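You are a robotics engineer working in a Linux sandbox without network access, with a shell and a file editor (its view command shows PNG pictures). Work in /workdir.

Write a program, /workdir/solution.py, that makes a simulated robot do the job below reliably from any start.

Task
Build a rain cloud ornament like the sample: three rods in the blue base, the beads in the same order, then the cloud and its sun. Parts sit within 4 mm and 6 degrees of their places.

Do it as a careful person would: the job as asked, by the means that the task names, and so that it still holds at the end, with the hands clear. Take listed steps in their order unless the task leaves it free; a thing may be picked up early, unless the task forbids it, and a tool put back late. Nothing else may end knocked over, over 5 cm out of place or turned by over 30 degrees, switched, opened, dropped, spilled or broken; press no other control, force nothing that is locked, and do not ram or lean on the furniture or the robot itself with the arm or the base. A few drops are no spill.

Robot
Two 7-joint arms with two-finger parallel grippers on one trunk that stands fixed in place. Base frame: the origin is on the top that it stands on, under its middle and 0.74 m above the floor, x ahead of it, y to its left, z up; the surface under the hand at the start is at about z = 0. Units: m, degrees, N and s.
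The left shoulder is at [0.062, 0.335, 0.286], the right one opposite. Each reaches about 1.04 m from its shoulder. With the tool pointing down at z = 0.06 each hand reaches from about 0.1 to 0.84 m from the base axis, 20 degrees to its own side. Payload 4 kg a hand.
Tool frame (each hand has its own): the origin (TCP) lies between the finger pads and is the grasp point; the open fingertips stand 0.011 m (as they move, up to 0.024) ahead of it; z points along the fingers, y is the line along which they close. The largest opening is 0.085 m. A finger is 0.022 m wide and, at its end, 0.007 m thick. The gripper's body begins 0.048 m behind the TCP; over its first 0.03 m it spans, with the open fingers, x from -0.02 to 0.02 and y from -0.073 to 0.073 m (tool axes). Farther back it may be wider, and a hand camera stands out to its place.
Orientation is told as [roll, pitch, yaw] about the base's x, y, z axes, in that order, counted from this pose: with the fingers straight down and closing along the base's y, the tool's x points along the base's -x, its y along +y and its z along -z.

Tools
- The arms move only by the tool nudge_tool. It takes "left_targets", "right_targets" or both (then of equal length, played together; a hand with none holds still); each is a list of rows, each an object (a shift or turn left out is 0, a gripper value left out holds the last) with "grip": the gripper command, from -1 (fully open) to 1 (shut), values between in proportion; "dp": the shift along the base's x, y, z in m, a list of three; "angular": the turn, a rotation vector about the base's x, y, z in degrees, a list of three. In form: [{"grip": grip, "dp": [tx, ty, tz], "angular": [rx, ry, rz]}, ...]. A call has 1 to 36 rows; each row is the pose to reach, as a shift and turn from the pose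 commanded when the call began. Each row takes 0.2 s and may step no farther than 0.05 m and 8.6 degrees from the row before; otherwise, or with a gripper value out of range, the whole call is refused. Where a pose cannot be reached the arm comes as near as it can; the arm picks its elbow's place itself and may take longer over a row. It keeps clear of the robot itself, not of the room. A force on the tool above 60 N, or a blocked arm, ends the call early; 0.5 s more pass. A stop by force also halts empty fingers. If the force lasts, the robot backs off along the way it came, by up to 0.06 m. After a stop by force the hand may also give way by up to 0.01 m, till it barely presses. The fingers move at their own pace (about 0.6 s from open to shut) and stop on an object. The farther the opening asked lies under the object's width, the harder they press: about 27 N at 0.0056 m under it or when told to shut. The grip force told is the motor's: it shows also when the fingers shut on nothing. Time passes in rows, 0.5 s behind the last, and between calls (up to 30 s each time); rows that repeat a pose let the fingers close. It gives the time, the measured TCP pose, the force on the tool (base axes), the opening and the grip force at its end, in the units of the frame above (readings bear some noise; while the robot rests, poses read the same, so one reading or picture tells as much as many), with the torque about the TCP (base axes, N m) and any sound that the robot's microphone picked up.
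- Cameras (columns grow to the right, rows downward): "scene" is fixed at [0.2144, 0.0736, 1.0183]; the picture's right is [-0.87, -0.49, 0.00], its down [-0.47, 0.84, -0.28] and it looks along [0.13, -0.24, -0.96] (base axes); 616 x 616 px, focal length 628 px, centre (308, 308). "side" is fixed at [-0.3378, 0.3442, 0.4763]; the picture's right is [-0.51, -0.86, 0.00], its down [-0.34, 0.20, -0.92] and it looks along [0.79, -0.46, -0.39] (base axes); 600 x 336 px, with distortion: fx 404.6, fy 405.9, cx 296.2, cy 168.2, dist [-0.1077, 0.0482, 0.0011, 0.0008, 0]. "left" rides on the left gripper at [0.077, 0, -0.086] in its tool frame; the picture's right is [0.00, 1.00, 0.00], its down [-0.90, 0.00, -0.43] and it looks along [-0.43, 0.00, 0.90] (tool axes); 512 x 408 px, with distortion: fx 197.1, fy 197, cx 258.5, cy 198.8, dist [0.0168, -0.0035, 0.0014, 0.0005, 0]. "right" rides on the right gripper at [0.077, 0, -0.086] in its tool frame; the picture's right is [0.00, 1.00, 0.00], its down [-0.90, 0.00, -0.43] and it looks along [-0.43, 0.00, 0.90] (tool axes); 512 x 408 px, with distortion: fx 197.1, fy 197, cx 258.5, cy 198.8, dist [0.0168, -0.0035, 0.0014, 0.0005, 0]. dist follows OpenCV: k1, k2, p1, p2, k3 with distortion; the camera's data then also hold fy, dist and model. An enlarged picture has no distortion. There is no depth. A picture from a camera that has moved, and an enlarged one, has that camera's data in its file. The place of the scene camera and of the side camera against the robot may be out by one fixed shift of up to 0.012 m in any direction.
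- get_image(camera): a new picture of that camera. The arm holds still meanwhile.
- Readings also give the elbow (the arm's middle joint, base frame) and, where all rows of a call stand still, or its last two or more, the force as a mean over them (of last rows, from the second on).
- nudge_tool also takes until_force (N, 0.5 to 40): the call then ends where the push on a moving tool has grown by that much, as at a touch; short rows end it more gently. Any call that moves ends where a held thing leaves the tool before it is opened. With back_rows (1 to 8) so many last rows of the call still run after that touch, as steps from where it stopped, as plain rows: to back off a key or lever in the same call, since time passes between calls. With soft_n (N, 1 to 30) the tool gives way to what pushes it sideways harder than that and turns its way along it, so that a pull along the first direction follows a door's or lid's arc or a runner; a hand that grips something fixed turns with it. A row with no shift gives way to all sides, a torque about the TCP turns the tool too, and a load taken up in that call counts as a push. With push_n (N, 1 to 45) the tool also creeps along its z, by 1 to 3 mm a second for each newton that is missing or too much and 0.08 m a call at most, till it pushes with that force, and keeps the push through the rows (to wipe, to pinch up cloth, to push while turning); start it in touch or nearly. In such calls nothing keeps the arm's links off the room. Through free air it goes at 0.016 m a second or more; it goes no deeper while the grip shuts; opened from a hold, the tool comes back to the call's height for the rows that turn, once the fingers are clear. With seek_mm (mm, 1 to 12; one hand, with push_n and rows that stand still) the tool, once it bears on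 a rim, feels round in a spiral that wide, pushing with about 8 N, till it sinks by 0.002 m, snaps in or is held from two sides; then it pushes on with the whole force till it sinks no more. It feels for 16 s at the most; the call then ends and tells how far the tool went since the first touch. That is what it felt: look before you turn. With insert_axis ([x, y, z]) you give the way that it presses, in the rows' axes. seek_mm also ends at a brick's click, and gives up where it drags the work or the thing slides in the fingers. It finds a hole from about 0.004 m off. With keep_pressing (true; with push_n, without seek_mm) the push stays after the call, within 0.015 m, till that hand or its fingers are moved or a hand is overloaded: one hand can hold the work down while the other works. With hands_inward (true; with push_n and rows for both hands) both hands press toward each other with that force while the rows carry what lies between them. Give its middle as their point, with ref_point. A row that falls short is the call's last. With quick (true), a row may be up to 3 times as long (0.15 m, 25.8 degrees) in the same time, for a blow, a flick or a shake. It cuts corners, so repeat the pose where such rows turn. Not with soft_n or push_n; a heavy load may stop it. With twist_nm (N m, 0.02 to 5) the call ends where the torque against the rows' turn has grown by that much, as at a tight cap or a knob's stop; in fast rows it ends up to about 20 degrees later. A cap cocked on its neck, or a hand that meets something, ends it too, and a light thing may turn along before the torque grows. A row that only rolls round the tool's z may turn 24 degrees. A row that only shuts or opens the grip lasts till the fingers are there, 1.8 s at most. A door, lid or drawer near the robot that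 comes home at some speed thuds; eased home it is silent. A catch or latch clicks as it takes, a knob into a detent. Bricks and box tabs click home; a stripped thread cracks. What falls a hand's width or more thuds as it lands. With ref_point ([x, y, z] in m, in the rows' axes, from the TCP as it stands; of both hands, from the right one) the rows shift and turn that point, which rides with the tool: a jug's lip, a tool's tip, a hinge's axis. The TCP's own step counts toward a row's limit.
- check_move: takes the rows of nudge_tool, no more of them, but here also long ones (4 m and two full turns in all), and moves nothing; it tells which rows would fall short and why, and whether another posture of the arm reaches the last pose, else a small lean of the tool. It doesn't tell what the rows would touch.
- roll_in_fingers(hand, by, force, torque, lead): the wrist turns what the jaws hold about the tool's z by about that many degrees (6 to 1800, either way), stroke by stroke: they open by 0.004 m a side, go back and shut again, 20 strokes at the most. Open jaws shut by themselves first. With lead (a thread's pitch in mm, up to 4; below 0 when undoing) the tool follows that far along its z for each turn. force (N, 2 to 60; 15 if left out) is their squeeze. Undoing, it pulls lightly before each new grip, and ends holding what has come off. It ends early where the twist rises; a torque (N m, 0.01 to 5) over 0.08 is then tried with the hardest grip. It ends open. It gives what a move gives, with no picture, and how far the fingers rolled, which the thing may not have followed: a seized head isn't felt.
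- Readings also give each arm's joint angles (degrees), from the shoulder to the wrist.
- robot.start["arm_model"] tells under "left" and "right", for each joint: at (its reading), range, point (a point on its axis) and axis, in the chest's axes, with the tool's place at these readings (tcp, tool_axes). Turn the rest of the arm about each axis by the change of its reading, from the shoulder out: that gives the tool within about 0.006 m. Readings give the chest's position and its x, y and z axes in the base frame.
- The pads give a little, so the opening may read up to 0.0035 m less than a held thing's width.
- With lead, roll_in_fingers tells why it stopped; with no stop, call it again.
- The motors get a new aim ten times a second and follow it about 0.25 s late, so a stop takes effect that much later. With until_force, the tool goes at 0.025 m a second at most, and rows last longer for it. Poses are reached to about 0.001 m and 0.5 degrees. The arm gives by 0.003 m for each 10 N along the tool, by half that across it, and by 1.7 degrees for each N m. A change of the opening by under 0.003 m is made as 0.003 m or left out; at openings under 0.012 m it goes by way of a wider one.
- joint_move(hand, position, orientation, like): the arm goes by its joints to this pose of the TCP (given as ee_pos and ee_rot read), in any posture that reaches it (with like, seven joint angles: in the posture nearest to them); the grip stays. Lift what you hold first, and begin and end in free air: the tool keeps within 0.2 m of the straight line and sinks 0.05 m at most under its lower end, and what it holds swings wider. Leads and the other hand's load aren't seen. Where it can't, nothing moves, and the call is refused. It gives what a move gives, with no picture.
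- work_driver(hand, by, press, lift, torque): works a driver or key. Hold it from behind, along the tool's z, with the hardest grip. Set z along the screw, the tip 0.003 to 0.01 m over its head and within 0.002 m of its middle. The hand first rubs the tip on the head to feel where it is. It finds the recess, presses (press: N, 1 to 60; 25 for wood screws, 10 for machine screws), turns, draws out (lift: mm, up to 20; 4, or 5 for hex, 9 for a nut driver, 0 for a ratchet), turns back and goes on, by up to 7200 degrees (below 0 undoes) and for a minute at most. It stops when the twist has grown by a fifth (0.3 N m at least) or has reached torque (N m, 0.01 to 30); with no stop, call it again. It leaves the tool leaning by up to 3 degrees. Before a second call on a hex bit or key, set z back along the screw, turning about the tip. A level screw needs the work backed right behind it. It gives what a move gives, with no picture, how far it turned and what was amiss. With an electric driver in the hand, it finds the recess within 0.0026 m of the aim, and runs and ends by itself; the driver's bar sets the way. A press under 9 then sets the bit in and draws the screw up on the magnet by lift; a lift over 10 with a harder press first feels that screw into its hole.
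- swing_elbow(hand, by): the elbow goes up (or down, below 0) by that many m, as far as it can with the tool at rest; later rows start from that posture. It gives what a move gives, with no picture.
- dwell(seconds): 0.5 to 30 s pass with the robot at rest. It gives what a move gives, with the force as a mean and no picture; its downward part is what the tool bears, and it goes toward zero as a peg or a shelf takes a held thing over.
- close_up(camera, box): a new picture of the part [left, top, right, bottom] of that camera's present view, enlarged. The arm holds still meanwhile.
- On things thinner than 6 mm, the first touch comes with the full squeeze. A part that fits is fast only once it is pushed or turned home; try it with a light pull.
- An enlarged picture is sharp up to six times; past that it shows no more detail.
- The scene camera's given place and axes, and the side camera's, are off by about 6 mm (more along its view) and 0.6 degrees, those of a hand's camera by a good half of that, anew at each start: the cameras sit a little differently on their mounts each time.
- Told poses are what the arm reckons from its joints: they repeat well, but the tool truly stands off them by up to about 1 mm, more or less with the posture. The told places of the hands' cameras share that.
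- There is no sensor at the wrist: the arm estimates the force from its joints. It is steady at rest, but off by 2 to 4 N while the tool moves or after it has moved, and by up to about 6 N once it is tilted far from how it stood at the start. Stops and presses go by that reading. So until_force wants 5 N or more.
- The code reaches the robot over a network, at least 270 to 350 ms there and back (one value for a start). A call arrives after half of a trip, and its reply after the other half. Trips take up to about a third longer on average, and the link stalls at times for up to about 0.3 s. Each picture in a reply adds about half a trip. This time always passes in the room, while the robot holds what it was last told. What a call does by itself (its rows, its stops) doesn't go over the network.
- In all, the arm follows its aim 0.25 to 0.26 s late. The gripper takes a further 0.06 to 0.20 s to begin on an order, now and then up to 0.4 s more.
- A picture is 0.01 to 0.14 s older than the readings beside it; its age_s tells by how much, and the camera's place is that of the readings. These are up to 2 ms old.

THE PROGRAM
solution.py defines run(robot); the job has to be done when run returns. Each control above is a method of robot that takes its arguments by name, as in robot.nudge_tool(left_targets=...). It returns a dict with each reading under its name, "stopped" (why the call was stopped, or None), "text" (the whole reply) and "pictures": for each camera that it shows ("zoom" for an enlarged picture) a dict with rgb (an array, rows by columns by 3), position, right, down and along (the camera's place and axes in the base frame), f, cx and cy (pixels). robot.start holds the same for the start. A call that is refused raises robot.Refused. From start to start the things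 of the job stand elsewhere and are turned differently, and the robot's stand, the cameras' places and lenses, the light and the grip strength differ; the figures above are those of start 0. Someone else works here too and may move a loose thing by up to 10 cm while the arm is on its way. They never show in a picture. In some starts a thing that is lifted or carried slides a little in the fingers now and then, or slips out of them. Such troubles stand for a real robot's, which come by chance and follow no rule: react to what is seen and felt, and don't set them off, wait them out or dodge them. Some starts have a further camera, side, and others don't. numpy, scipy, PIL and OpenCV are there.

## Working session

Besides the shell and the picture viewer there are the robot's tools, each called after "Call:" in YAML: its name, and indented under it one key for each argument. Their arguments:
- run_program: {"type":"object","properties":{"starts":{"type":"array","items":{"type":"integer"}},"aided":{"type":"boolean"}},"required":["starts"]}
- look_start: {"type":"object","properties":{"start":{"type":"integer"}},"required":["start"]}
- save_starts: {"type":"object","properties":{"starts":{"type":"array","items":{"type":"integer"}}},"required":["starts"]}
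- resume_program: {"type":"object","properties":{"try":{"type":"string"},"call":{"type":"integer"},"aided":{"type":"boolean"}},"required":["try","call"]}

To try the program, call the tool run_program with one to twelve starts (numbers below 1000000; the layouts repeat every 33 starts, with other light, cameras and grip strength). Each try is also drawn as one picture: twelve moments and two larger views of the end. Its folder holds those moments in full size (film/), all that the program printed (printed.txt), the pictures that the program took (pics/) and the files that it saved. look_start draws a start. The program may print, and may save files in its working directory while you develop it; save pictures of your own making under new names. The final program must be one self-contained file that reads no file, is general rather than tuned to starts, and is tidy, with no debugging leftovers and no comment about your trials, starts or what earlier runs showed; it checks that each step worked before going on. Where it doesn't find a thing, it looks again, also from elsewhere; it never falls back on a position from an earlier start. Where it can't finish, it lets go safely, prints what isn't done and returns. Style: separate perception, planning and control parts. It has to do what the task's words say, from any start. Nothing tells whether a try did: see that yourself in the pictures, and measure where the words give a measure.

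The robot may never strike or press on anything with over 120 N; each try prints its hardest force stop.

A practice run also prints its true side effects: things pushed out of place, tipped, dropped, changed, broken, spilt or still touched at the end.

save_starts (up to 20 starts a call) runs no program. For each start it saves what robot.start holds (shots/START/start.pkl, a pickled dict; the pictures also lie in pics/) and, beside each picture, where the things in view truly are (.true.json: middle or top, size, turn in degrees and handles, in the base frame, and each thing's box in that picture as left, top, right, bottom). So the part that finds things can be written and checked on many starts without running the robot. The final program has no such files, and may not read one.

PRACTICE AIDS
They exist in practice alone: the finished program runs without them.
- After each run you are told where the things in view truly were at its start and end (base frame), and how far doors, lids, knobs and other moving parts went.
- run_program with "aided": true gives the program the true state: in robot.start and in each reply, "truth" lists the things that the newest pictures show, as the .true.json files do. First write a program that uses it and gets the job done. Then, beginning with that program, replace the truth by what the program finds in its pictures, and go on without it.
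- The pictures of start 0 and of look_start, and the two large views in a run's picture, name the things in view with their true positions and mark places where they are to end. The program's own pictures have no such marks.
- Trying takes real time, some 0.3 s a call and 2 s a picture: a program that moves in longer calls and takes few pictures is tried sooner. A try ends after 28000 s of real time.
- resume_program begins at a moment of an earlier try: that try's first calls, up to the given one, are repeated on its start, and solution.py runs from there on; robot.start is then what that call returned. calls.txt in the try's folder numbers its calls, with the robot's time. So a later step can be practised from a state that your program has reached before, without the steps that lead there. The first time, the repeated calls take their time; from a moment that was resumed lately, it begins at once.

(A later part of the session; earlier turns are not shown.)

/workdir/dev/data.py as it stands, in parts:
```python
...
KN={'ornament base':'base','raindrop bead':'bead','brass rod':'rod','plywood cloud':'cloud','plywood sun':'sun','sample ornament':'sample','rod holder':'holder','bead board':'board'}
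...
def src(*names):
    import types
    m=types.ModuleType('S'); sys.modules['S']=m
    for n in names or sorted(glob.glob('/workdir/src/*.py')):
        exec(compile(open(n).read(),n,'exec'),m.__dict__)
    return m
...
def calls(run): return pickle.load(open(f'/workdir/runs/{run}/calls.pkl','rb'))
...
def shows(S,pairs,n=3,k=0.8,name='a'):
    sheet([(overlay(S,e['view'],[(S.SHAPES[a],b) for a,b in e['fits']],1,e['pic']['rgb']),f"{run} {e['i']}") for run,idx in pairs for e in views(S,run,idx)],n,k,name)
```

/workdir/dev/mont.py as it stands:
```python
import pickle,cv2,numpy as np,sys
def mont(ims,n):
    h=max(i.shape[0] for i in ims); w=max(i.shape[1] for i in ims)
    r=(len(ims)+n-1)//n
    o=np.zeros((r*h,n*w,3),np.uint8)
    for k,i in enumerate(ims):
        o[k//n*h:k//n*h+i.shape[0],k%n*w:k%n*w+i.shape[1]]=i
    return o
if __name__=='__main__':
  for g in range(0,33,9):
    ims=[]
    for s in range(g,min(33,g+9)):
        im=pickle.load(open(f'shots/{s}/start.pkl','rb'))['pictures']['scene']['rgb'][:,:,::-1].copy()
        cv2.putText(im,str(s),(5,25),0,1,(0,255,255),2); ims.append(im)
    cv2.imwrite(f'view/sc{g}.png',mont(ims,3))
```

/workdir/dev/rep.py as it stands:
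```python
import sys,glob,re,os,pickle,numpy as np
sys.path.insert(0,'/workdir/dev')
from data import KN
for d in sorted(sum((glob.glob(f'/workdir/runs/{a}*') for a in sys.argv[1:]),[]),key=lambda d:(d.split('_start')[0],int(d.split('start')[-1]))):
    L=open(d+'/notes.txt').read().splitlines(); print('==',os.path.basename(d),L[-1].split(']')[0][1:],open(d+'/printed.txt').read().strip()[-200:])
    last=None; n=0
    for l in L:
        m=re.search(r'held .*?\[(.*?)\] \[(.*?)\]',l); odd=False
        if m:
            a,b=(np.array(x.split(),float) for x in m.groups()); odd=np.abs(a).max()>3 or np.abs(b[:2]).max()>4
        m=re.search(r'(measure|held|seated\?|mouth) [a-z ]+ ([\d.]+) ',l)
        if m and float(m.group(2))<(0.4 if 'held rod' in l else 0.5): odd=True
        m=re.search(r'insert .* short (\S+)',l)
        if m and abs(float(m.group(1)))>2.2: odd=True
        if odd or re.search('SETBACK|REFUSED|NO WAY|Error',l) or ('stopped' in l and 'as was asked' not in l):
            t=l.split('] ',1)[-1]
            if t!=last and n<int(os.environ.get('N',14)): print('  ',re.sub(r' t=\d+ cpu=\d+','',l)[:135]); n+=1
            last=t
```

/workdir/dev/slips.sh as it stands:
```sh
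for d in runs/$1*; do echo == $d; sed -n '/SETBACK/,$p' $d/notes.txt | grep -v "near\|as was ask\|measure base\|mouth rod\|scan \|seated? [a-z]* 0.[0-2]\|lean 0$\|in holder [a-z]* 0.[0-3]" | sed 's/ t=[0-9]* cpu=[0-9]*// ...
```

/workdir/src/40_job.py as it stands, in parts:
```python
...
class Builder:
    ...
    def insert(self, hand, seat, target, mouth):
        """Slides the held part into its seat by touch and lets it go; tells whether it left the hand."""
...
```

Call:
run_program:
  starts: [5,11,12,25,26,27,29,31,24,54]
  aided: true

```text
start 5: the program ran to its end; ended at 676 s after 414 calls; force stops 0; side effects: none; picture: runs/018_start5/film.png
truly, at the start (base frame, m): ornament base middle [0.439, -0.171, 0.015], turned -161.0 degrees; raindrop bead middle [0.388, -0.035, 0.014], turned -86.0 degrees; raindrop bead middle [0.467, 0.079, 0.014], turned 158.0 degrees; raindrop bead middle [0.313, 0.222, 0.014], turned -112.0 degrees; raindrop bead middle [0.271, -0.171, 0.014], turned 0.0 degrees; raindrop bead middle [0.2, -0.223, 0.014], turned -71.0 degrees; raindrop bead middle [0.23, 0.147, 0.014], turned 24.0 degrees; raindrop bead middle [0.442, 0.157, 0.014], turned 105.0 degrees; raindrop bead middle [0.285, -0.227, 0.014], turned 2.0 degrees; raindrop bead middle [0.405, 0.206, 0.014], turned 54.0 degrees; brass rod middle [0.374, -0.362, 0.076], turned -101.0 degrees; brass rod middle [0.365, -0.406, 0.076], turned -101.0 degrees; brass rod middle [0.357, -0.45, 0.076], turned -101.0 degrees; plywood cloud middle [0.244, -0.28, 0.029], turned -174.0 degrees; plywood sun middle [0.309, -0.461, 0.039], turned -101.0 degrees; bead board middle [0.335, 0.09, 0.01], turned -90.0 degrees
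truly, at the end (base frame, m): ornament base middle [0.439, -0.171, 0.015], turned -161.0 degrees; raindrop bead middle [0.438, -0.171, 0.071], turned -112.0 degrees; raindrop bead middle [0.439, -0.171, 0.098], turned 132.0 degrees; raindrop bead middle [0.439, -0.171, 0.044], turned -130.0 degrees; raindrop bead middle [0.479, -0.157, 0.098], turned -30.0 degrees; raindrop bead middle [0.399, -0.185, 0.098], turned -29.0 degrees; raindrop bead middle [0.399, -0.184, 0.044], turned 49.0 degrees; raindrop bead middle [0.478, -0.157, 0.071], turned 89.0 degrees; raindrop bead middle [0.399, -0.184, 0.071], turned -51.0 degrees; raindrop bead middle [0.478, -0.157, 0.044], turned 0.0 degrees; brass rod middle [0.439, -0.171, 0.072], turned -101.0 degrees; brass rod middle [0.479, -0.157, 0.072], turned -11.0 degrees; brass rod middle [0.399, -0.184, 0.072], turned -56.0 degrees; plywood cloud middle [0.438, -0.171, 0.151], turned -161.0 degrees; plywood sun middle [0.4, -0.184, 0.172], turned 19.0 degrees; sample ornament middle [0.605, -0.353, 0.121], turned -85.0 degrees
The ornament is built.

start 11: the program ran to its end; ended at 1061 s after 490 calls; force stops 0; side effects: none; picture: runs/018_start11/film.png
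truly, at the start (base frame, m): ornament base middle [0.328, -0.14, 0.015], turned 111.0 degrees; raindrop bead middle [0.224, -0.037, 0.014], turned 163.0 degrees; raindrop bead middle [0.197, 0.209, 0.014], turned 148.0 degrees; raindrop bead middle [0.15, 0.133, 0.026], turned -127.0 degrees; raindrop bead middle [0.115, -0.213, 0.014], turned 15.0 degrees; raindrop bead middle [0.282, 0.147, 0.026], turned 50.0 degrees; raindrop bead middle [0.054, 0.176, 0.014], turned 104.0 degrees; raindrop bead middle [0.251, -0.255, 0.014], turned 165.0 degrees; raindrop bead middle [0.147, -0.162, 0.014], turned -128.0 degrees; raindrop bead middle [0.046, -0.221, 0.014], turned 16.0 degrees; brass rod middle [0.339, -0.38, 0.076], turned -109.0 degrees; brass rod middle [0.324, -0.422, 0.076], turned -109.0 degrees; brass rod middle [0.31, -0.465, 0.076], turned -109.0 degrees; plywood cloud middle [0.145, -0.455, 0.029], turned 81.0 degrees; plywood sun middle [0.261, -0.469, 0.039], turned -109.0 degrees; rod holder middle [0.274, -0.416, 0.02], turned -109.0 degrees
truly, at the end (base frame, m): ornament base middle [0.328, -0.14, 0.015], turned 111.0 degrees; raindrop bead middle [0.328, -0.14, 0.071], turned -159.0 degrees; raindrop bead middle [0.343, -0.179, 0.071], turned 47.0 degrees; raindrop bead middle [0.416, 0.071, 0.01], turned 126.0 degrees; raindrop bead middle [0.37, -0.105, 0.01], turned -29.0 degrees; raindrop bead middle [0.343, -0.179, 0.044], turned -31.0 degrees; raindrop bead middle [0.054, 0.176, 0.014], turned 104.0 degrees; raindrop bead middle [0.328, -0.141, 0.098], turned -168.0 degrees; raindrop bead middle [0.328, -0.14, 0.044], turned -121.0 degrees; raindrop bead middle [0.046, -0.221, 0.014], turned 16.0 degrees; brass rod middle [0.328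, -0.14, 0.072], turned -102.0 degrees; brass rod middle [0.343, -0.179, 0.072], turned -84.0 degrees; brass rod middle [0.313, -0.101, 0.072], turned -9.0 degrees; plywood cloud middle [0.145, -0.455, 0.029], turned 81.0 degrees; plywood sun middle [0.261, -0.469, 0.039], turned -109.0 degrees; bead board middle [0.22, 0.095, 0.01], turned -86.0 degrees
Not done: teal bead (the teal bead is out of the hands' reach), white bead, teal bead, blue bead, cloud, sun

start 12: the program ran to its end; ended at 823 s after 352 calls; force stops 0; side effects: none; picture: runs/018_start12/film.png
truly, at the start (base frame, m): ornament base middle [0.229, -0.226, 0.015], turned 8.0 degrees; raindrop bead middle [0.38, -0.115, 0.014], turned -71.0 degrees; raindrop bead middle [0.471, 0.184, 0.014], turned 117.0 degrees; raindrop bead middle [0.238, 0.094, 0.026], turned -79.0 degrees; raindrop bead middle [0.272, -0.104, 0.014], turned -57.0 degrees; raindrop bead middle [0.417, -0.032, 0.014], turned 66.0 degrees; raindrop bead middle [0.371, -0.002, 0.014], turned 83.0 degrees; raindrop bead middle [0.459, 0.059, 0.014], turned -122.0 degrees; raindrop bead middle [0.206, -0.14, 0.014], turned -82.0 degrees; raindrop bead middle [0.348, -0.253, 0.014], turned -24.0 degrees; brass rod middle [0.361, -0.373, 0.076], turned -119.0 degrees; brass rod middle [0.34, -0.412, 0.076], turned -119.0 degrees; brass rod middle [0.318, -0.451, 0.076], turned -119.0 degrees; plywood cloud middle [0.47, -0.377, 0.029], turned -31.0 degrees; plywood sun middle [0.269, -0.447, 0.039], turned -119.0 degrees; rod holder middle [0.291, -0.397, 0.02], turned -119.0 degrees
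truly, at the end (base frame, m): ornament base middle [0.229, -0.226, 0.015], turned 8.0 degrees; raindrop bead middle [0.229, -0.226, 0.071], turned -52.0 degrees; raindrop bead middle [0.271, -0.221, 0.044], turned 86.0 degrees; raindrop bead middle [0.324, -0.24, 0.01], turned 141.0 degrees; raindrop bead middle [0.229, -0.226, 0.044], turned -78.0 degrees; raindrop bead middle [0.188, -0.233, 0.044], turned 85.0 degrees; raindrop bead middle [0.188, -0.233, 0.071], turned 85.0 degrees; raindrop bead middle [0.23, -0.227, 0.098], turned -129.0 degrees; raindrop bead middle [0.188, -0.233, 0.098], turned -89.0 degrees; raindrop bead middle [0.368, -0.039, 0.014], turned 34.0 degrees; brass rod middle [0.23, -0.226, 0.072], turned -111.0 degrees; brass rod middle [0.188, -0.233, 0.072], turned -101.0 degrees; brass rod middle [0.271, -0.22, 0.072], turned -67.0 degrees; plywood cloud middle [0.47, -0.377, 0.029], turned -31.0 degrees; plywood sun middle [0.269, -0.447, 0.039], turned -119.0 degrees; rod holder middle [0.291, -0.396, 0.02], turned -119.0 degrees
Not done: teal bead (the teal bead is out of the hands' reach), blue bead, cloud, sun

start 25: the program ran to its end; ended at 600 s after 375 calls; force stops 0; side effects: none; picture: runs/018_start25/film.png
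truly, at the start (base frame, m): ornament base middle [0.334, -0.117, 0.015], turned -61.0 degrees; raindrop bead middle [0.398, 0.259, 0.014], turned -103.0 degrees; raindrop bead middle [0.427, 0.188, 0.014], turned 114.0 degrees; raindrop bead middle [0.42, 0.006, 0.014], turned -179.0 degrees; raindrop bead middle [0.225, 0.28, 0.014], turned 113.0 degrees; raindrop bead middle [0.188, -0.087, 0.014], turned 161.0 degrees; raindrop bead middle [0.2, -0.155, 0.014], turned 33.0 degrees; raindrop bead middle [0.384, 0.179, 0.014], turned -90.0 degrees; raindrop bead middle [0.236, -0.103, 0.014], turned -172.0 degrees; raindrop bead middle [0.199, 0.219, 0.014], turned -27.0 degrees; brass rod middle [0.287, -0.324, 0.076], turned -105.0 degrees; brass rod middle [0.275, -0.368, 0.076], turned -105.0 degrees; brass rod middle [0.263, -0.411, 0.076], turned -105.0 degrees; plywood cloud middle [0.395, -0.325, 0.029], turned -48.0 degrees; plywood sun middle [0.214, -0.419, 0.039], turned -105.0 degrees; rod holder middle [0.224, -0.364, 0.02], turned -105.0 degrees
truly, at the end (base frame, m): ornament base middle [0.334, -0.117, 0.015], turned -61.0 degrees; raindrop bead middle [0.314, -0.08, 0.044], turned -143.0 degrees; raindrop bead middle [0.314, -0.081, 0.071], turned 65.0 degrees; raindrop bead middle [0.334, -0.117, 0.044], turned 167.0 degrees; raindrop bead middle [0.355, -0.154, 0.071], turned 114.0 degrees; raindrop bead middle [0.334, -0.117, 0.071], turned -161.0 degrees; raindrop bead middle [0.335, -0.117, 0.098], turned 52.0 degrees; raindrop bead middle [0.354, -0.154, 0.044], turned -125.0 degrees; raindrop bead middle [0.313, -0.081, 0.098], turned -147.0 degrees; raindrop bead middle [0.355, -0.154, 0.098], turned -28.0 degrees; brass rod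 middle [0.334, -0.117, 0.072], turned -76.0 degrees; brass rod middle [0.313, -0.08, 0.072], turned -91.0 degrees; brass rod middle [0.355, -0.154, 0.072], turned -120.0 degrees; plywood cloud middle [0.335, -0.118, 0.151], turned -61.0 degrees; plywood sun middle [0.356, -0.154, 0.172], turned -61.0 degrees; bead board middle [0.267, 0.136, 0.01], turned -83.0 degrees
The ornament is built.

start 26: the program ran to its end; ended at 641 s after 367 calls; force stops 0; side effects: none; picture: runs/018_start26/film.png
truly, at the start (base frame, m): ornament base middle [0.385, -0.209, 0.015], turned -169.0 degrees; raindrop bead middle [0.34, 0.214, 0.014], turned -130.0 degrees; raindrop bead middle [0.205, 0.166, 0.014], turned 172.0 degrees; raindrop bead middle [0.25, -0.07, 0.026], turned 65.0 degrees; raindrop bead middle [0.426, 0.012, 0.014], turned -89.0 degrees; raindrop bead middle [0.214, -0.118, 0.014], turned -5.0 degrees; raindrop bead middle [0.158, 0.017, 0.026], turned -129.0 degrees; raindrop bead middle [0.355, -0.087, 0.014], turned -91.0 degrees; raindrop bead middle [0.403, -0.065, 0.014], turned -99.0 degrees; raindrop bead middle [0.427, 0.224, 0.014], turned -163.0 degrees; brass rod middle [0.244, -0.229, 0.076], turned -85.0 degrees; brass rod middle [0.248, -0.274, 0.076], turned -85.0 degrees; brass rod middle [0.252, -0.318, 0.076], turned -85.0 degrees; plywood cloud middle [0.46, -0.441, 0.029], turned 84.0 degrees; plywood sun middle [0.209, -0.342, 0.039], turned -85.0 degrees; sample ornament middle [0.632, -0.239, 0.121], turned -101.0 degrees
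truly, at the end (base frame, m): ornament base middle [0.385, -0.209, 0.015], turned -169.0 degrees; raindrop bead middle [0.426, -0.201, 0.044], turned -82.0 degrees; raindrop bead middle [0.343, -0.217, 0.044], turned 53.0 degrees; raindrop bead middle [0.343, -0.217, 0.071], turned 72.0 degrees; raindrop bead middle [0.426, -0.201, 0.098], turned -88.0 degrees; raindrop bead middle [0.344, -0.218, 0.098], turned 63.0 degrees; raindrop bead middle [0.426, -0.201, 0.071], turned -79.0 degrees; raindrop bead middle [0.385, -0.21, 0.098], turned -101.0 degrees; raindrop bead middle [0.385, -0.209, 0.044], turned -90.0 degrees; raindrop bead middle [0.385, -0.209, 0.071], turned 165.0 degrees; brass rod middle [0.385, -0.209, 0.072], turned -79.0 degrees; brass rod middle [0.426, -0.201, 0.072], turned -49.0 degrees; brass rod middle [0.344, -0.217, 0.072], turned -50.0 degrees; plywood cloud middle [0.384, -0.21, 0.151], turned -168.0 degrees; plywood sun middle [0.344, -0.218, 0.172], turned 12.0 degrees; bead board middle [0.221, -0.029, 0.01], turned -91.0 degrees
The ornament is built.

start 27: the program ran to its end; ended at 630 s after 370 calls; force stops 0; side effects: none; picture: runs/018_start27/film.png
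truly, at the start (base frame, m): ornament base middle [0.368, -0.119, 0.015], turned -123.0 degrees; raindrop bead middle [0.439, 0.204, 0.014], turned -21.0 degrees; raindrop bead middle [0.283, 0.179, 0.014], turned 30.0 degrees; raindrop bead middle [0.23, -0.104, 0.014], turned 106.0 degrees; raindrop bead middle [0.343, 0.212, 0.014], turned -142.0 degrees; raindrop bead middle [0.398, 0.155, 0.026], turned -54.0 degrees; raindrop bead middle [0.264, -0.156, 0.014], turned -29.0 degrees; raindrop bead middle [0.45, 0.066, 0.014], turned -61.0 degrees; raindrop bead middle [0.469, 0.004, 0.014], turned -47.0 degrees; raindrop bead middle [0.222, 0.16, 0.014], turned 29.0 degrees; brass rod middle [0.408, -0.354, 0.076], turned -90.0 degrees; brass rod middle [0.408, -0.399, 0.076], turned -90.0 degrees; brass rod middle [0.408, -0.444, 0.076], turned -90.0 degrees; plywood cloud middle [0.2, -0.298, 0.029], turned -137.0 degrees; plywood sun middle [0.363, -0.463, 0.039], turned -90.0 degrees; sample ornament middle [0.56, -0.182, 0.121], turned -116.0 degrees
truly, at the end (base frame, m): ornament base middle [0.368, -0.119, 0.015], turned -123.0 degrees; raindrop bead middle [0.345, -0.155, 0.098], turned -69.0 degrees; raindrop bead middle [0.346, -0.154, 0.044], turned -44.0 degrees; raindrop bead middle [0.391, -0.085, 0.098], turned 111.0 degrees; raindrop bead middle [0.345, -0.154, 0.071], turned 144.0 degrees; raindrop bead middle [0.369, -0.119, 0.071], turned -78.0 degrees; raindrop bead middle [0.391, -0.084, 0.071], turned 3.0 degrees; raindrop bead middle [0.368, -0.12, 0.098], turned -87.0 degrees; raindrop bead middle [0.369, -0.119, 0.044], turned -70.0 degrees; raindrop bead middle [0.391, -0.084, 0.044], turned 16.0 degrees; brass rod middle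 [0.368, -0.119, 0.072], turned -94.0 degrees; brass rod middle [0.391, -0.084, 0.072], turned -3.0 degrees; brass rod middle [0.345, -0.155, 0.072], turned -48.0 degrees; plywood cloud middle [0.368, -0.12, 0.151], turned -123.0 degrees; plywood sun middle [0.346, -0.155, 0.172], turned 57.0 degrees; sample ornament middle [0.56, -0.182, 0.121], turned -116.0 degrees
The ornament is built.

start 29: the program ran to its end; ended at 648 s after 373 calls; force stops 0; side effects: none; picture: runs/018_start29/film.png
truly, at the start (base frame, m): ornament base middle [0.321, -0.078, 0.015], turned 79.0 degrees; raindrop bead middle [0.062, 0.083, 0.026], turned 40.0 degrees; raindrop bead middle [0.172, -0.046, 0.014], turned 150.0 degrees; raindrop bead middle [0.077, 0.221, 0.014], turned -62.0 degrees; raindrop bead middle [0.041, 0.168, 0.014], turned -64.0 degrees; raindrop bead middle [0.262, 0.04, 0.014], turned -73.0 degrees; raindrop bead middle [0.202, 0.034, 0.014], turned 114.0 degrees; raindrop bead middle [0.146, 0.102, 0.026], turned -148.0 degrees; raindrop bead middle [-0.025, 0.086, 0.014], turned 152.0 degrees; raindrop bead middle [0.219, 0.172, 0.014], turned 13.0 degrees; brass rod middle [0.47, -0.158, 0.076], turned -40.0 degrees; brass rod middle [0.504, -0.187, 0.076], turned -40.0 degrees; brass rod middle [0.538, -0.216, 0.076], turned -40.0 degrees; plywood cloud middle [0.201, -0.24, 0.029], turned -98.0 degrees; plywood sun middle [0.525, -0.263, 0.039], turned -40.0 degrees; rod holder middle [0.479, -0.231, 0.02], turned -40.0 degrees
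truly, at the end (base frame, m): ornament base middle [0.321, -0.078, 0.015], turned 79.0 degrees; raindrop bead middle [0.329, -0.036, 0.098], turned 77.0 degrees; raindrop bead middle [0.329, -0.037, 0.044], turned -152.0 degrees; raindrop bead middle [0.313, -0.12, 0.098], turned -94.0 degrees; raindrop bead middle [0.321, -0.078, 0.044], turned -124.0 degrees; raindrop bead middle [0.313, -0.119, 0.044], turned -125.0 degrees; raindrop bead middle [0.313, -0.119, 0.071], turned 73.0 degrees; raindrop bead middle [0.321, -0.078, 0.098], turned 142.0 degrees; raindrop bead middle [0.329, -0.036, 0.071], turned -171.0 degrees; raindrop bead middle [0.321, -0.078, 0.071], turned -33.0 degrees; brass rod middle [0.321, -0.078, 0.072], turned -41.0 degrees; brass rod middle [0.313, -0.119, 0.072], turned -70.0 degrees; brass rod middle [0.329, -0.036, 0.072], turned 15.0 degrees; plywood cloud middle [0.321, -0.076, 0.151], turned 79.0 degrees; plywood sun middle [0.329, -0.036, 0.172], turned 78.0 degrees; sample ornament middle [0.488, 0.019, 0.121], turned -44.0 degrees
The ornament is built.

start 31: the program ran to its end; ended at 580 s after 365 calls; force stops 0; side effects: none; picture: runs/018_start31/film.png
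truly, at the start (base frame, m): ornament base middle [0.378, -0.131, 0.015], turned -31.0 degrees; raindrop bead middle [0.124, -0.013, 0.026], turned 82.0 degrees; raindrop bead middle [0.264, 0.09, 0.014], turned -120.0 degrees; raindrop bead middle [0.116, 0.117, 0.014], turned -3.0 degrees; raindrop bead middle [0.245, -0.14, 0.014], turned 49.0 degrees; raindrop bead middle [0.253, -0.065, 0.014], turned 95.0 degrees; raindrop bead middle [0.159, 0.148, 0.014], turned -180.0 degrees; raindrop bead middle [0.511, -0.185, 0.014], turned 119.0 degrees; raindrop bead middle [0.312, 0.013, 0.014], turned -122.0 degrees; raindrop bead middle [0.189, 0.07, 0.026], turned -48.0 degrees; brass rod middle [0.501, -0.244, 0.076], turned -44.0 degrees; brass rod middle [0.534, -0.275, 0.076], turned -44.0 degrees; brass rod middle [0.566, -0.307, 0.076], turned -44.0 degrees; plywood cloud middle [0.284, -0.352, 0.029], turned 90.0 degrees; plywood sun middle [0.549, -0.353, 0.039], turned -44.0 degrees; sample ornament middle [0.569, 0.032, 0.121], turned -12.0 degrees
truly, at the end (base frame, m): ornament base middle [0.378, -0.131, 0.015], turned -31.0 degrees; raindrop bead middle [0.414, -0.153, 0.098], turned 63.0 degrees; raindrop bead middle [0.378, -0.131, 0.098], turned -165.0 degrees; raindrop bead middle [0.342, -0.109, 0.098], turned -96.0 degrees; raindrop bead middle [0.414, -0.153, 0.071], turned -35.0 degrees; raindrop bead middle [0.342, -0.11, 0.044], turned 131.0 degrees; raindrop bead middle [0.342, -0.11, 0.071], turned 66.0 degrees; raindrop bead middle [0.414, -0.153, 0.044], turned 112.0 degrees; raindrop bead middle [0.378, -0.131, 0.044], turned -161.0 degrees; raindrop bead middle [0.378, -0.132, 0.071], turned -155.0 degrees; brass rod middle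 [0.378, -0.131, 0.072], turned -1.0 degrees; brass rod middle [0.342, -0.109, 0.072], turned -31.0 degrees; brass rod middle [0.414, -0.153, 0.072], turned -31.0 degrees; plywood cloud middle [0.379, -0.131, 0.151], turned -31.0 degrees; plywood sun middle [0.414, -0.153, 0.172], turned -31.0 degrees; rod holder middle [0.506, -0.318, 0.02], turned -44.0 degrees
The ornament is built.

start 24: the program ran to its end; ended at 584 s after 364 calls; force stops 0; side effects: none; picture: runs/018_start24/film.png
truly, at the start (base frame, m): ornament base middle [0.361, -0.087, 0.015], turned 39.0 degrees; raindrop bead middle [0.259, 0.075, 0.014], turned 142.0 degrees; raindrop bead middle [0.129, 0.116, 0.014], turned -31.0 degrees; raindrop bead middle [0.19, 0.177, 0.014], turned -30.0 degrees; raindrop bead middle [0.252, -0.223, 0.014], turned -97.0 degrees; raindrop bead middle [0.339, -0.242, 0.014], turned -9.0 degrees; raindrop bead middle [0.236, -0.016, 0.026], turned -176.0 degrees; raindrop bead middle [0.432, -0.124, 0.014], turned 130.0 degrees; raindrop bead middle [0.411, -0.238, 0.014], turned 147.0 degrees; raindrop bead middle [0.34, -0.329, 0.014], turned 131.0 degrees; brass rod middle [0.509, -0.25, 0.076], turned -49.0 degrees; brass rod middle [0.538, -0.284, 0.076], turned -49.0 degrees; brass rod middle [0.568, -0.318, 0.076], turned -49.0 degrees; plywood cloud middle [0.612, -0.402, 0.029], turned -133.0 degrees; plywood sun middle [0.547, -0.362, 0.039], turned -49.0 degrees; sample ornament middle [0.661, -0.043, 0.121], turned -19.0 degrees
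truly, at the end (base frame, m): ornament base middle [0.361, -0.087, 0.015], turned 39.0 degrees; raindrop bead middle [0.361, -0.087, 0.071], turned 109.0 degrees; raindrop bead middle [0.361, -0.086, 0.098], turned -80.0 degrees; raindrop bead middle [0.362, -0.087, 0.044], turned -53.0 degrees; raindrop bead middle [0.393, -0.061, 0.071], turned -135.0 degrees; raindrop bead middle [0.328, -0.114, 0.044], turned 21.0 degrees; raindrop bead middle [0.329, -0.113, 0.071], turned 101.0 degrees; raindrop bead middle [0.394, -0.06, 0.044], turned 148.0 degrees; raindrop bead middle [0.329, -0.114, 0.098], turned 166.0 degrees; raindrop bead middle [0.394, -0.061, 0.098], turned 106.0 degrees; brass rod middle [0.361, -0.087, 0.072], turned -6.0 degrees; brass rod middle [0.329, -0.114, 0.072], turned -6.0 degrees; brass rod middle [0.394, -0.06, 0.072], turned -6.0 degrees; plywood cloud middle [0.362, -0.086, 0.151], turned 39.0 degrees; plywood sun middle [0.395, -0.06, 0.172], turned 40.0 degrees; bead board middle [0.178, -0.035, 0.01], turned -40.0 degrees
The ornament is built.

start 54: the program ran to its end; ended at 617 s after 359 calls; force stops 0; side effects: none; picture: runs/018_start54/film.png
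truly, at the start (base frame, m): ornament base middle [0.415, -0.189, 0.015], turned -170.0 degrees; raindrop bead middle [0.309, -0.03, 0.014], turned -16.0 degrees; raindrop bead middle [0.446, 0.147, 0.014], turned -81.0 degrees; raindrop bead middle [0.289, -0.076, 0.014], turned 64.0 degrees; raindrop bead middle [0.265, -0.147, 0.014], turned 147.0 degrees; raindrop bead middle [0.411, -0.081, 0.014], turned 34.0 degrees; raindrop bead middle [0.197, -0.203, 0.014], turned -67.0 degrees; raindrop bead middle [0.451, -0.287, 0.014], turned -180.0 degrees; raindrop bead middle [0.361, 0.171, 0.026], turned -134.0 degrees; raindrop bead middle [0.361, -0.013, 0.014], turned -76.0 degrees; brass rod middle [0.285, -0.299, 0.076], turned -69.0 degrees; brass rod middle [0.301, -0.341, 0.076], turned -69.0 degrees; brass rod middle [0.316, -0.383, 0.076], turned -69.0 degrees; plywood cloud middle [0.521, -0.382, 0.029], turned 54.0 degrees; plywood sun middle [0.281, -0.417, 0.039], turned -69.0 degrees; sample ornament middle [0.631, -0.153, 0.121], turned -105.0 degrees
truly, at the end (base frame, m): ornament base middle [0.415, -0.189, 0.015], turned -170.0 degrees; raindrop bead middle [0.374, -0.196, 0.098], turned 24.0 degrees; raindrop bead middle [0.415, -0.189, 0.098], turned -99.0 degrees; raindrop bead middle [0.457, -0.181, 0.098], turned 26.0 degrees; raindrop bead middle [0.374, -0.196, 0.071], turned 175.0 degrees; raindrop bead middle [0.416, -0.189, 0.071], turned -4.0 degrees; raindrop bead middle [0.373, -0.196, 0.044], turned -34.0 degrees; raindrop bead middle [0.456, -0.182, 0.071], turned -132.0 degrees; raindrop bead middle [0.415, -0.188, 0.044], turned -177.0 degrees; raindrop bead middle [0.457, -0.182, 0.044], turned -71.0 degrees; brass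 rod middle [0.374, -0.196, 0.072], turned -64.0 degrees; brass rod middle [0.456, -0.182, 0.072], turned -20.0 degrees; brass rod middle [0.415, -0.189, 0.072], turned -20.0 degrees; plywood cloud middle [0.415, -0.188, 0.151], turned -170.0 degrees; plywood sun middle [0.374, -0.195, 0.172], turned 10.0 degrees; sample ornament middle [0.631, -0.153, 0.121], turned -105.0 degrees
The ornament is built.
```

```bash
cd /workdir && N=12 python dev/rep.py 018
```

```text
== 018_start5 412 t=673 cpu=49 The ornament is built.
   [87] held rod 0.18 56 [11.1 -0.3 -1.2] [-0.2  7.4  0. ] w 0.0056
   [89] insert rod lift 0 depth 3.2 short 20.8 False
   [95] held rod 0.19 64 [-17.8  -0.2   9.9] [  0.1 -11.5   0. ] w 0.0056
   [100] insert rod lift 0 depth 33.2 short -9.2 True
   [103] seated? rod 0.39 36 [-1.8 -0.1  1.4] [-0.5 -0.3 -0. ]
   [103] SETBACK the rod is not seen in its place
   [106] seated? rod 0.21 33 [-3.6 -1.6  0.5] [ 0.3 -0.7  0. ]
   [109] seated? rod 0.0 34 [0. 0. 0.] [0. 0. 0.]
   [268] held white bead 0.81 65 [ 3.2 -0.3 -1.3] [ 1.4  0.8 -0.3] w 0.0228
   [396] held sun 0.6 105 [-0.2 -0.1  4.2] [ 0.4 -0.4 -0.6] w 0.006
   [407] seated? teal bead 0.43 32 [-0.3  1.6 -0.9] [ 0.3  0.2 -0.1]
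   [407] seated? blue bead 0.36 33 [ 1.   2.  -0.9] [ 0.5 -0.   0.1]
== 018_start11 488 t=1026 cpu=581 Not done: teal bead (the teal bead is out of the hands' reach), white bead, teal bead, blue bead, cloud, sun
   [130] stopped joint_move stopped (right hand): the held thing left the tool; the commanded pose is now the measured one
   [130] SETBACK the right arm did not get through
   [136] seated? teal bead 0.08 67 [1.6 3.  2.5] [-0.4  0.1  0. ]
   [139] seated? teal bead 0.08 70 [-2.3 -2.1  2.2] [-0.2  0.1  0. ]
   [151] SETBACK the fingers did not close on the teal bead
   [210] held white bead 0.19 65 [ 3.9  3.  -6.6] [-6.4 19.6 -0.2] w 0.0208
   [216] insert white bead lift 0 depth 7.0 short 47.0 False
   [219] held white bead 0.18 65 [ 3.4  3.4 -9. ] [-8.8 13.6  0.4] w 0.0208
   [225] insert white bead lift 0 depth 6.7 short 47.3 False
   [228] held white bead 0.19 64 [ 2.1  2.7 -8. ] [-6.9 12.4  1.8] w 0.0208
   [234] insert white bead lift 0 depth 7.3 short 46.7 False
   [237] held white bead 0.17 66 [ 2.3  3.2 -6.3] [-7.2 16.2  2.4] w 0.0208
== 018_start12 350 t=788 cpu=570 Not done: teal bead (the teal bead is out of the hands' reach), blue bead, cloud, sun
   [286] stopped joint_move stopped (left hand): the held thing left the tool; the commanded pose is now the measured one
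   [286] SETBACK the left arm did not get through
   [292] seated? teal bead 0.11 64 [-3.3 -2.5  1.5] [-1.8 -2.1 -0. ]
   [294] seated? teal bead 0.06 65 [2.  2.  2.2] [0.1 0.4 0. ]
   [320] SETBACK the teal bead is out of the hands' reach
== 018_start24 362 t=581 cpu=46 The ornament is built.
== 018_start25 373 t=597 cpu=52 The ornament is built.
   [118] insert rod lift 0 depth 21.6 short 2.4 False
   [155] held blue bead 0.83 66 [-3.2 -0.5 -1.1] [ 3.5 -1.5 -3.8] w 0.0231
   [215] measure white bead 0.09 46 [-16.6  -8.9  15.2] z 14.9 lean 110
   [215] SETBACK the white bead is not where it was
   [370] seated? blue bead 0.26 26 [-1.5 -0.9 -1.1] [-0.1  0.1  0. ]
== 018_start26 365 t=637 cpu=43 The ornament is built.
   [286] held teal bead 0.82 74 [ 0.1  0.9 -1.5] [-5.   0.3 -2.5] w 0.0243
   [365] seated? teal bead 0.49 32 [-0.3  1.5 -0.9] [ 0.1  0.2 -0.2]
   [365] seated? blue bead 0.46 33 [ 0.3  1.6 -1.1] [ 0.1 -0.4  0.1]
== 018_start27 368 t=627 cpu=44 The ornament is built.
   [210] measure white bead 0.0 73 [ 5.8  3.4 -0.1] z 0.0 lean 0
   [210] SETBACK the white bead is not where it was
   [364] seated? blue bead 0.47 30 [ 2.6 -1.5  1.5] [ 0.2 -0.3 -0. ]
   [364] seated? white bead 0.36 69 [ 0.2 -1.5  0.5] [-1.2  1.5 -0. ]
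   [364] seated? blue bead 0.45 28 [ 2.3 -1.   1.5] [-0.1 -0.1 -0. ]
   [364] seated? sun 0.46 231 [ 0.5 -0.1 -0.6] [ 0.5  0.6 -0.2]
== 018_start29 371 t=644 cpu=42 The ornament is built.
   [371] seated? blue bead 0.46 24 [ 0.9 -0.1 -0.4] [ 0.2 -0.1  0.1]
   [371] seated? blue bead 0.44 23 [1.2 0.3 0.1] [ 0.1 -0.1  0.1]
== 018_start31 363 t=576 cpu=45 The ornament is built.
   [363] seated? blue bead 0.47 28 [0.7 2.4 1.3] [0.3 0.  0.1]
== 018_start54 357 t=614 cpu=42 The ornament is built.
   [122] held teal bead 0.75 66 [ 0.5  0.8 -1.8] [-5.1  0.5  1.7] w 0.0231
   [352] seated? teal bead 0.49 33 [-0.1  2.1 -0.8] [ 0.5  0.5 -0.3]
   [352] seated? blue bead 0.39 33 [-0.3  1.4 -1.5] [ 0.2  0.2 -0.1]
```

```bash
cd /workdir && grep -v "near\|  bead\|scan \|as was asked\|measure base\|mouth" runs/018_start11/notes.txt | sed -n '/^\[198/,$p' | sed 's/ t=[0-9]* cpu=[0-9]*//' | cut -c1-120 | head -70; echo;  grep -v "near\|  bead\|scan \|as was asked" runs/018_start5/notes.txt | awk -F'[][ ]' '$2>=76 && $2<=150' | sed 's/ t=[0-9]* cpu=[0-9]*//' | cut -c1-120; python - <<'E'
import sys; sys.path.insert(0,'dev')
from data import *
S=src(); shows(S,[('018_start11',[210,228]),('018_start5',[85,87,93,95])],3,0.9)
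E
```

```text
[78] measure rod 0.74 36 [-0.4  0.3 -0.1] z 11.7 lean 0
[81] grip 0.0056 [-0.2  0.5 -0.5]
[87] held rod 0.18 56 [11.1 -0.3 -1.2] [-0.2  7.4  0. ] w 0.0056
[88] measure base 0.81 118 [3.8 2.3 5.5] z 6.5 lean 0
[89] insert rod lift 0 depth 3.2 short 20.8 False
[95] held rod 0.19 64 [-17.8  -0.2   9.9] [  0.1 -11.5   0. ] w 0.0056
[96] measure base 0.85 117 [-3.8 -1.9 -5. ] z 1.5 lean 0
[100] insert rod lift 0 depth 33.2 short -9.2 True
[103] seated? rod 0.39 36 [-1.8 -0.1  1.4] [-0.5 -0.3 -0. ]
[103] SETBACK the rod is not seen in its place
[106] measure base 0.91 185 [-0.4  0.5 -0.7] z 0.8 lean 0
[106] seated? rod 0.21 33 [-3.6 -1.6  0.5] [ 0.3 -0.7  0. ]
[109] measure base 0.75 184 [ 0.6 -1.3  0.4] z 1.1 lean 0
[109] seated? rod 0.0 34 [0. 0. 0.] [0. 0. 0.]
[113]   in holder rod 0.3 34
[113]   in holder rod 0.19 34
[121]   fallen rod 0.9 0.83 288 [ 441.  -186.9   32. ] 89.5
[121] PLAN rod left 2.3 slant 30 open 0.022 [ 441.  -186.9   34.1]
[129] measure rod 0.86 146 [ 0.4  1.2 -0.9] z 33.2 lean 90
[134] grip 0.0056 [ 0.  -1.  -1.8]
[143] held rod 0.63 46 [ 0.4 -0.4 -0.3] [ 0.1  0.2 -0.2] w 0.0056
[144] measure base 0.9 173 [ 0.1  0.5 -0.4] z 0.7 lean 0
[148] insert rod lift 0 depth 24.4 short -0.4 False
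```

View /workdir/view/a.png

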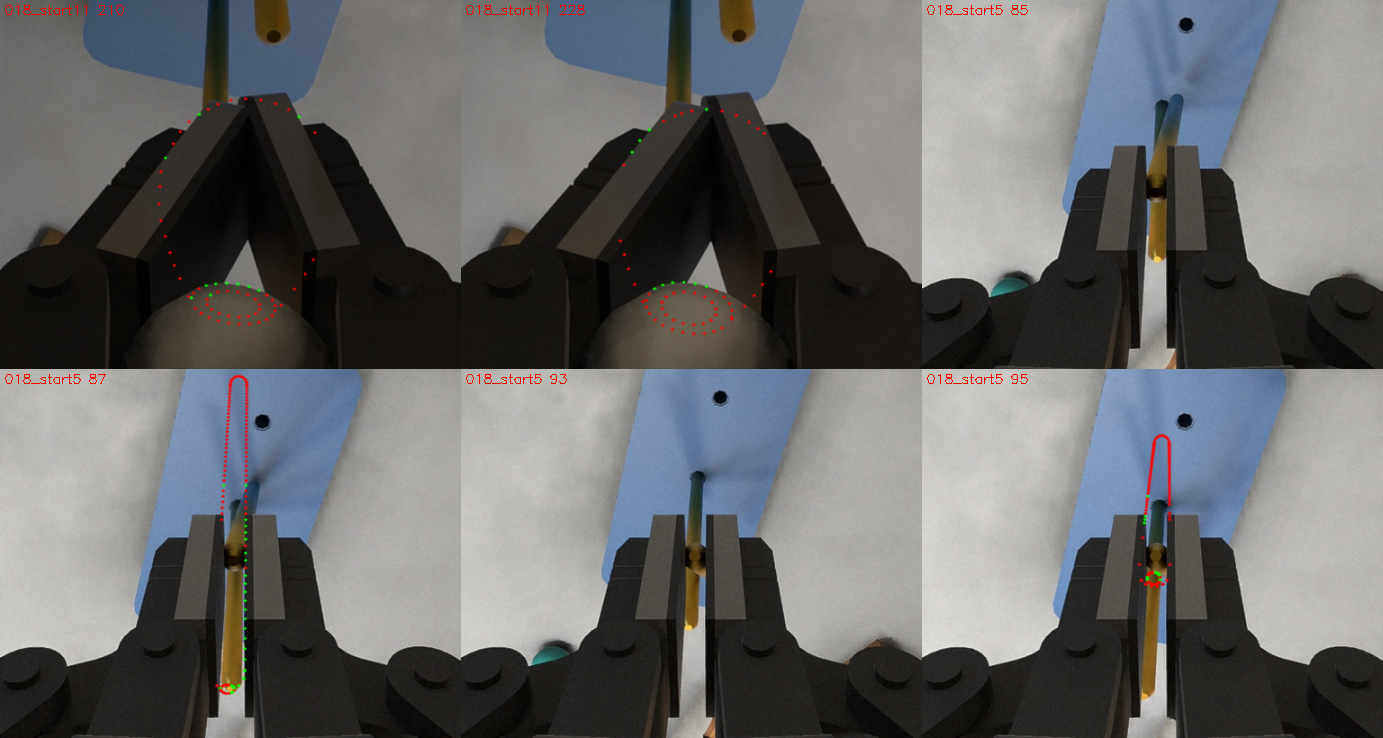

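```bash
cd /workdir && cat > dev/log.sh <<'E'
#!/bin/bash
grep -v "  near\|  bead\|scan \|as was asked${4:+\\|$4}" /workdir/runs/$1/notes.txt | awk -F'[][ ]' -v a=$2 -v b=$3 '$2>=a && $2<=b' | sed 's/ t=[0-9]* cpu=[0-9]*//' | cut -c1-120
E
chmod +x dev/log.sh; dev/log.sh 018_start11 185 500 'measure base\|mouth\|held white bead 0.[12]\|seated' | head -70; python - <<'E'
import sys; sys.path.insert(0,'dev')
from data import *
for r,a,b in (('018_start11',200,211),('018_start5',79,88)):
  c=calls(r)
  for i in range(a,b):
    x=c[i]['reply']; h='right' if r[-2:]=='11' else 'left'
    if h+'_ee_pos' not in x: continue
    p=np.array(x[h+'_ee_pos']); T=[t for t in x.get('truth') or [] if KN[t['name']]==('bead' if h=='right' else 'rod')]
    t=min(T,key=lambda t:np.linalg.norm(t['centre']-p)) if T else None
    print(i,c[i]['name'],x['clock'],p*1000,x[h+'_grip_width'],x[h+'_gripper_force'],(t['centre']-p)*1000 if t else None)
E
```

```text
[188] held blue bead 0.8 68 [ 0.1 -0.1 -0.2] [ 0.7  0.2 -0.3] w 0.0232
[194] insert blue bead lift 30 depth 50.5 short 0.5 True
[197] PLAN white bead left 1.2 slant 0 open 0.041 [ 251.2 -255.5   12.6]
[203] measure white bead 0.87 74 [ 0.3  0.4 -0.2] z -0.1 lean 0
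[206] grip 0.0232 [-0.1  0.1  0.1]
[216] insert white bead lift 0 depth 7.0 short 47.0 False
[225] insert white bead lift 0 depth 6.7 short 47.3 False
[234] insert white bead lift 0 depth 7.3 short 46.7 False
[243] insert white bead lift 0 depth 7.1 short 46.9 False
[252] insert white bead lift 0 depth 6.9 short 47.1 False
[261] insert white bead lift 0 depth 6.9 short 47.1 False
[270] insert white bead lift 0 depth 6.8 short 47.2 False
[278] insert white bead lift 0 depth 5.0 short 49.0 False
[286] insert white bead lift 0 depth 4.9 short 49.1 False
[295] insert white bead lift 4 depth 6.6 short 43.4 False
[304] insert white bead lift 0 depth 6.0 short 48.0 False
[313] insert white bead lift 0 depth 7.2 short 46.7 False
[322] insert white bead lift 0 depth 7.8 short 46.2 False
[331] insert white bead lift 0 depth 6.8 short 47.2 False
[339] measure white bead 0.82 74 [-3.7  2.7  0.4] z 0.3 lean 0
[339] SETBACK the white bead did not go in
[347] PLAN white bead left 1.4 slant 0 open 0.041 [ 247.7 -252.3   12.8]
[352] measure white bead 0.85 74 [ 0.1 -0.3  0.1] z 0.4 lean 0
[355] grip 0.0229 [-0.   0.3  0.2]
[359] held white bead 0.84 67 [ 0.2  0.1 -0.2] [-1.  -0.1 -0.5] w 0.0229
[365] insert white bead lift 4 depth 50.7 short -0.7 True
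[368] PLAN blue bead left 4.5 slant 12 open 0.041 [282.9 148.5  25.9]
[374] measure blue bead 0.9 75 [-0.5 -0.7 -1.6] z 11.7 lean 0
[377] grip 0.0245 [ 0.5 -0.4  0.5]
[381] held blue bead 0.84 76 [-1.1  0.5 -0.7] [-3.8 -0.5 -2.6] w 0.0245
[387] insert blue bead lift 48 depth 60.4 short -0.4 True
[390] PLAN white bead right 3.4 slant 1 open 0.041 [197.3 209.4  12.2]
[398] measure white bead 0.81 74 [ 0.  -0.   0.8] z 0.5 lean 0
[401] grip 0.0248 [-0.2 -0.2 -0.1]
[405] held white bead 0.81 74 [-0.3  0.   0.5] [-0.5  0.4  0.3] w 0.0248
[411] insert white bead lift 30 depth 50.3 short 0.7 True
[414] PLAN teal bead left 3.1 slant 12 open 0.041 [ 114.9 -212.7   12.3]
[421] measure teal bead 0.84 75 [ 0.1 -0.5 -0.2] z -0.4 lean 1
[424] grip 0.0248 [-0.1  0.3 -0.3]
[426] stopped joint_move stopped (left hand): the held thing left the tool; the commanded pose is now the measured one
[426] SETBACK the left arm did not get through
[435] PLAN teal bead right 13.6 slant 35 open 0.041 [377.5 -97.7  10.2]
[441] measure teal bead 0.71 62 [ 0.6 -0.8 -1.6] z 13.0 lean 110
[444] grip 0.018 [2.2 0.9 4.2]
[445] SETBACK the fingers did not close on the teal bead
[450] PLAN teal bead right 6.3 slant 5 open 0.041 [384.7 -26.8   9.6]
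[454] measure teal bead 0.74 62 [-0.2 -0.1  0.1] z 14.0 lean 111
[457] grip 0.0232 [ 0.1 -0.6  0. ]
[464] measure teal bead 0.77 62 [ 0.2 -0.1 -1.3] z 13.9 lean 111
[464] SETBACK the teal bead is out of the hands' reach
[469] SETBACK the teal bead is out of the hands' reach
[476] SETBACK the teal bead is out of the hands' reach
[480] SETBACK the teal bead is out of the hands' reach
[484] SETBACK the teal bead is out of the hands' reach
[488] SETBACK the teal bead is out of the hands' reach
200 joint_move 361.4 [ 269.9 -540.2  663. ] 0.0 25.8 [ -18.9  285.2 -649. ]
201 joint_move 363.3 [ 270.1 -540.1  663. ] 0.0 25.6 [ -19.1  285.1 -649. ]
204 nudge_tool 366.4 [ 270.  -540.1  663. ] 0.0 25.8 [ -19.   285.1 -649. ]
205 nudge_tool 369.3 [ 270.  -540.1  663. ] 0.0 25.8 [ -19.   285.1 -649. ]
206 nudge_tool 370.8 [ 270.  -540.1  663. ] 0.0 25.9 [ -19.   286.1 -649. ]
207 nudge_tool 372.7 [ 270.  -540.1  663. ] 0.0 26.0 [ -18.   288.1 -545. ]
208 joint_move 374.7 [ 270.1 -540.1  663. ] 0.0 25.6 [ -18.1  289.1 -436. ]
209 joint_move 376.9 [ 270.1 -540.   663. ] 0.0 25.5 [  58.9  415.  -457. ]
79 nudge_tool 139.7 [356.9 329.9 663.2] 0.0852 0.0 [  82.1 -500.9 -591.2]
80 nudge_tool 142.5 [356.9 329.9 663.2] 0.0852 0.1 [  82.1 -500.9 -591.2]
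81 nudge_tool 143.9 [356.9 329.9 663.2] 0.0852 0.1 [  82.1 -500.9 -591.2]
82 nudge_tool 145.6 [357.  329.9 663.1] 0.0852 0.0 [  82.  -500.9 -591.1]
83 joint_move 148.5 [356.9 330.  663.1] 0.0852 0.0 [ 120.1 -502.  -575.1]
84 nudge_tool 149.6 [356.9 329.9 663.2] 0.0852 0.1 [ 108.1 -486.9 -553.2]
86 nudge_tool 151.2 [356.8 330.  663.2] 0.0852 0.1 [ 111.2 -486.  -570.2]
```

```bash
cd /workdir && cat > dev/trace.py <<'E'
import sys; sys.path.insert(0,'/workdir/dev')
from data import *
r,h,kind,a,b=sys.argv[1:6]; c=calls(r); np.set_printoptions(precision=1)
for i in range(int(a),int(b)+1):
    x=c[i]['reply']
    if h+'_ee_pos' not in x: continue
    p=np.array(x[h+'_ee_pos']); T=[t for t in x.get('truth') or [] if KN[t['name']]==kind]
    t=min(T,key=lambda t:np.linalg.norm(t['centre']-p)) if T else None
    print(i,c[i]['name'][:5],x['clock'],p*1000,np.round(x[h+'_ee_rot']),x[h+'_grip_width'],np.round(x[h+'_wrist_force']),*(((t['centre']-p)*1000,t['foot_top_z']) if t else ()),(x['stopped'] or '')[20:50])
E
python dev/trace.py 018_start5 right rod 80 90; python dev/trace.py 018_start11 left bead 205 211; python dev/trace.py 018_start11 right bead 440 446;python dev/trace.py 018_start11 left bead 424 427; python dev/trace.py 018_start12 left bead 283 287
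```

```text
80 nudge 142.5 [ 365.4 -405.3  131.6] [   0.   -0. -145.] 0.022 [ 1. -0.  2.] [ -0.4  -0.7 -55.6] [0.01, 0.142] 
81 nudge 143.9 [ 365.3 -405.3  131.6] [   0.   -0. -145.] 0.0056 [ 1. -1.  3.] [ -0.3  -0.7 -55.6] [0.01, 0.142] 
82 nudge 145.6 [ 365.3 -405.1  197.3] [   0.   -0. -145.] 0.0056 [-1. -1. -0.] [ -0.3   0.1 -82.3] [0.049, 0.181] 
83 joint 148.5 [ 478.4 -145.2  165.1] [   0.    0. -146.] 0.0068 [-1. -3.  2.] [ -1.4 -26.8 -77.1] [0.027, 0.149] 
84 nudge 149.6 [ 477.9 -145.1  191.1] [   0.    0. -146.] 0.0056 [-1. -1. -1.] [-12.9 -11.9 -81.1] [0.045, 0.174] 
86 nudge 151.2 [ 483.4 -142.9  173.1] [   0.    1. -146.] 0.0056 [ 1.  1. 13.] [-15.4 -13.1 -80.1] [0.029, 0.156] 
89 nudge 153.9 [ 478.1 -157.9  153.8] [  -0.   -0. -146.] 0.0056 [0. 0. 3.] [-31.1 -22.1 -70.8] [0.028, 0.138] 
90 nudge 155.0 [ 478.4 -157.9  171.1] [  -0.   -0. -146.] 0.0056 [-2.  0.  0.] [-31.4 -22.1 -71.1] [0.045, 0.155] 
205 nudge 369.3 [ 251.2 -254.7   25.8] [  0.   0. 105.] 0.0409 [ 2. -1.  1.] [ -0.2  -0.3 -11.8] [0.0, 0.027] 
206 nudge 370.8 [ 251.2 -254.8   25.8] [  0.   0. 105.] 0.0232 [ 2. -1.  1.] [ -0.2   0.8 -11.8] [0.0, 0.028] 
207 nudge 372.7 [ 251.3 -254.5   90.8] [  0.   0. 105.] 0.0208 [ 3. -2.  2.] [ 0.7  2.5 27.2] [0.099, 0.136] 
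208 joint 374.7 [ 250.9 -254.3  200.6] [  0.   0. 105.] 0.0208 [-0. -1.  0.] [ 1.1  3.3 26.4] [0.209, 0.246] 
209 joint 376.9 [ 328.9 -128.   179. ] [  0.   0. 126.] 0.0208 [-0. -0.  1.] [ 0.1  3.  27. ] [0.187, 0.224] 
442 nudge 773.4 [384.3 -92.1  68. ] [-16.  32.   0.] 0.0412 [-0. -1.  2.] [ -6.3  -5.9 -58. ] [-0.01, 0.03] 
443 nudge 776.4 [384.6 -91.9  32. ] [-16.  32.   0.] 0.0412 [ 1. -2.  1.] [ -6.6  -6.1 -22. ] [-0.01, 0.03] 
444 nudge 778.0 [386.6 -90.9  36.1] [-16.  32.   0.] 0.018 [ 2. -2.  8.] [-11.6  -8.1 -25.1] [-0.007, 0.029] 
445 nudge 780.5 [387.7 -90.6  37.7] [-16.  32.   0.] 0.0415 [ 1. -2. -2.] [-17.7 -14.4 -27.7] [-0.01, 0.03] 
446 nudge 783.4 [384.3 -92.1 214.4] [-16.  32.  -0.] 0.0415 [-3. -0. -3.] [ -56.3  -48.9 -116.4] [0.084, 0.111] 
424 nudge 724.4 [ 117.3 -212.2   26.9] [  -0.  -11. -165.] 0.0248 [ 0. -0.  1.] [ -2.3  -0.8 -12.9] [0.0, 0.027] 
425 nudge 726.2 [ 117.6 -211.6   91.8] [  -0.  -11. -165.] 0.0248 [-1. -2.  1.] [ -2.6  -0.4 -12.8] [0.065, 0.092] 
426 joint 732.6 [ 459.9 -164.1  241.5] [  3.  -1. 121.] 0.0 [ 1. -2.  2.] [-130.9   23.1 -143.5] [0.084, 0.111]  the held thing left the tool;
427 joint 735.7 [ 252.4 -134.5  238.9] [-29. -26.  72.] 0.0 [ 2. -2. -1.] [  76.6   -6.5 -140.9] [0.084, 0.111] 
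283 nudge 476.2 [236.7  91.5  39.8] [  -0.   13. -120.] 0.0248 [ 0. -1.  3.] [  1.3   2.5 -13.8] [0.012, 0.041] 
284 nudge 477.8 [236.5  91.7 105.2] [  -0.   13. -120.] 0.0248 [ 0. -0. -0.] [  1.5   2.3 -13.2] [0.078, 0.106] 
285 joint 479.2 [236.6  91.4 119.7] [  -0.   13. -120.] 0.0248 [ 0. -1. -0.] [  1.4   2.6 -13.7] [0.092, 0.121] 
286 joint 481.3 [263.7 -28.8 140. ] [   0.   12. -139.] 0.0 [-2. -0.  1.] [ -33.7 -198.2  -42. ] [0.084, 0.111]  the held thing left the tool;
287 nudge 483.0 [264.  -25.8 219.8] [  -0.   12. -139.] 0.0 [ 1. -1. -0.] [ -34.  -201.2 -121.8] [0.084, 0.111] 
```

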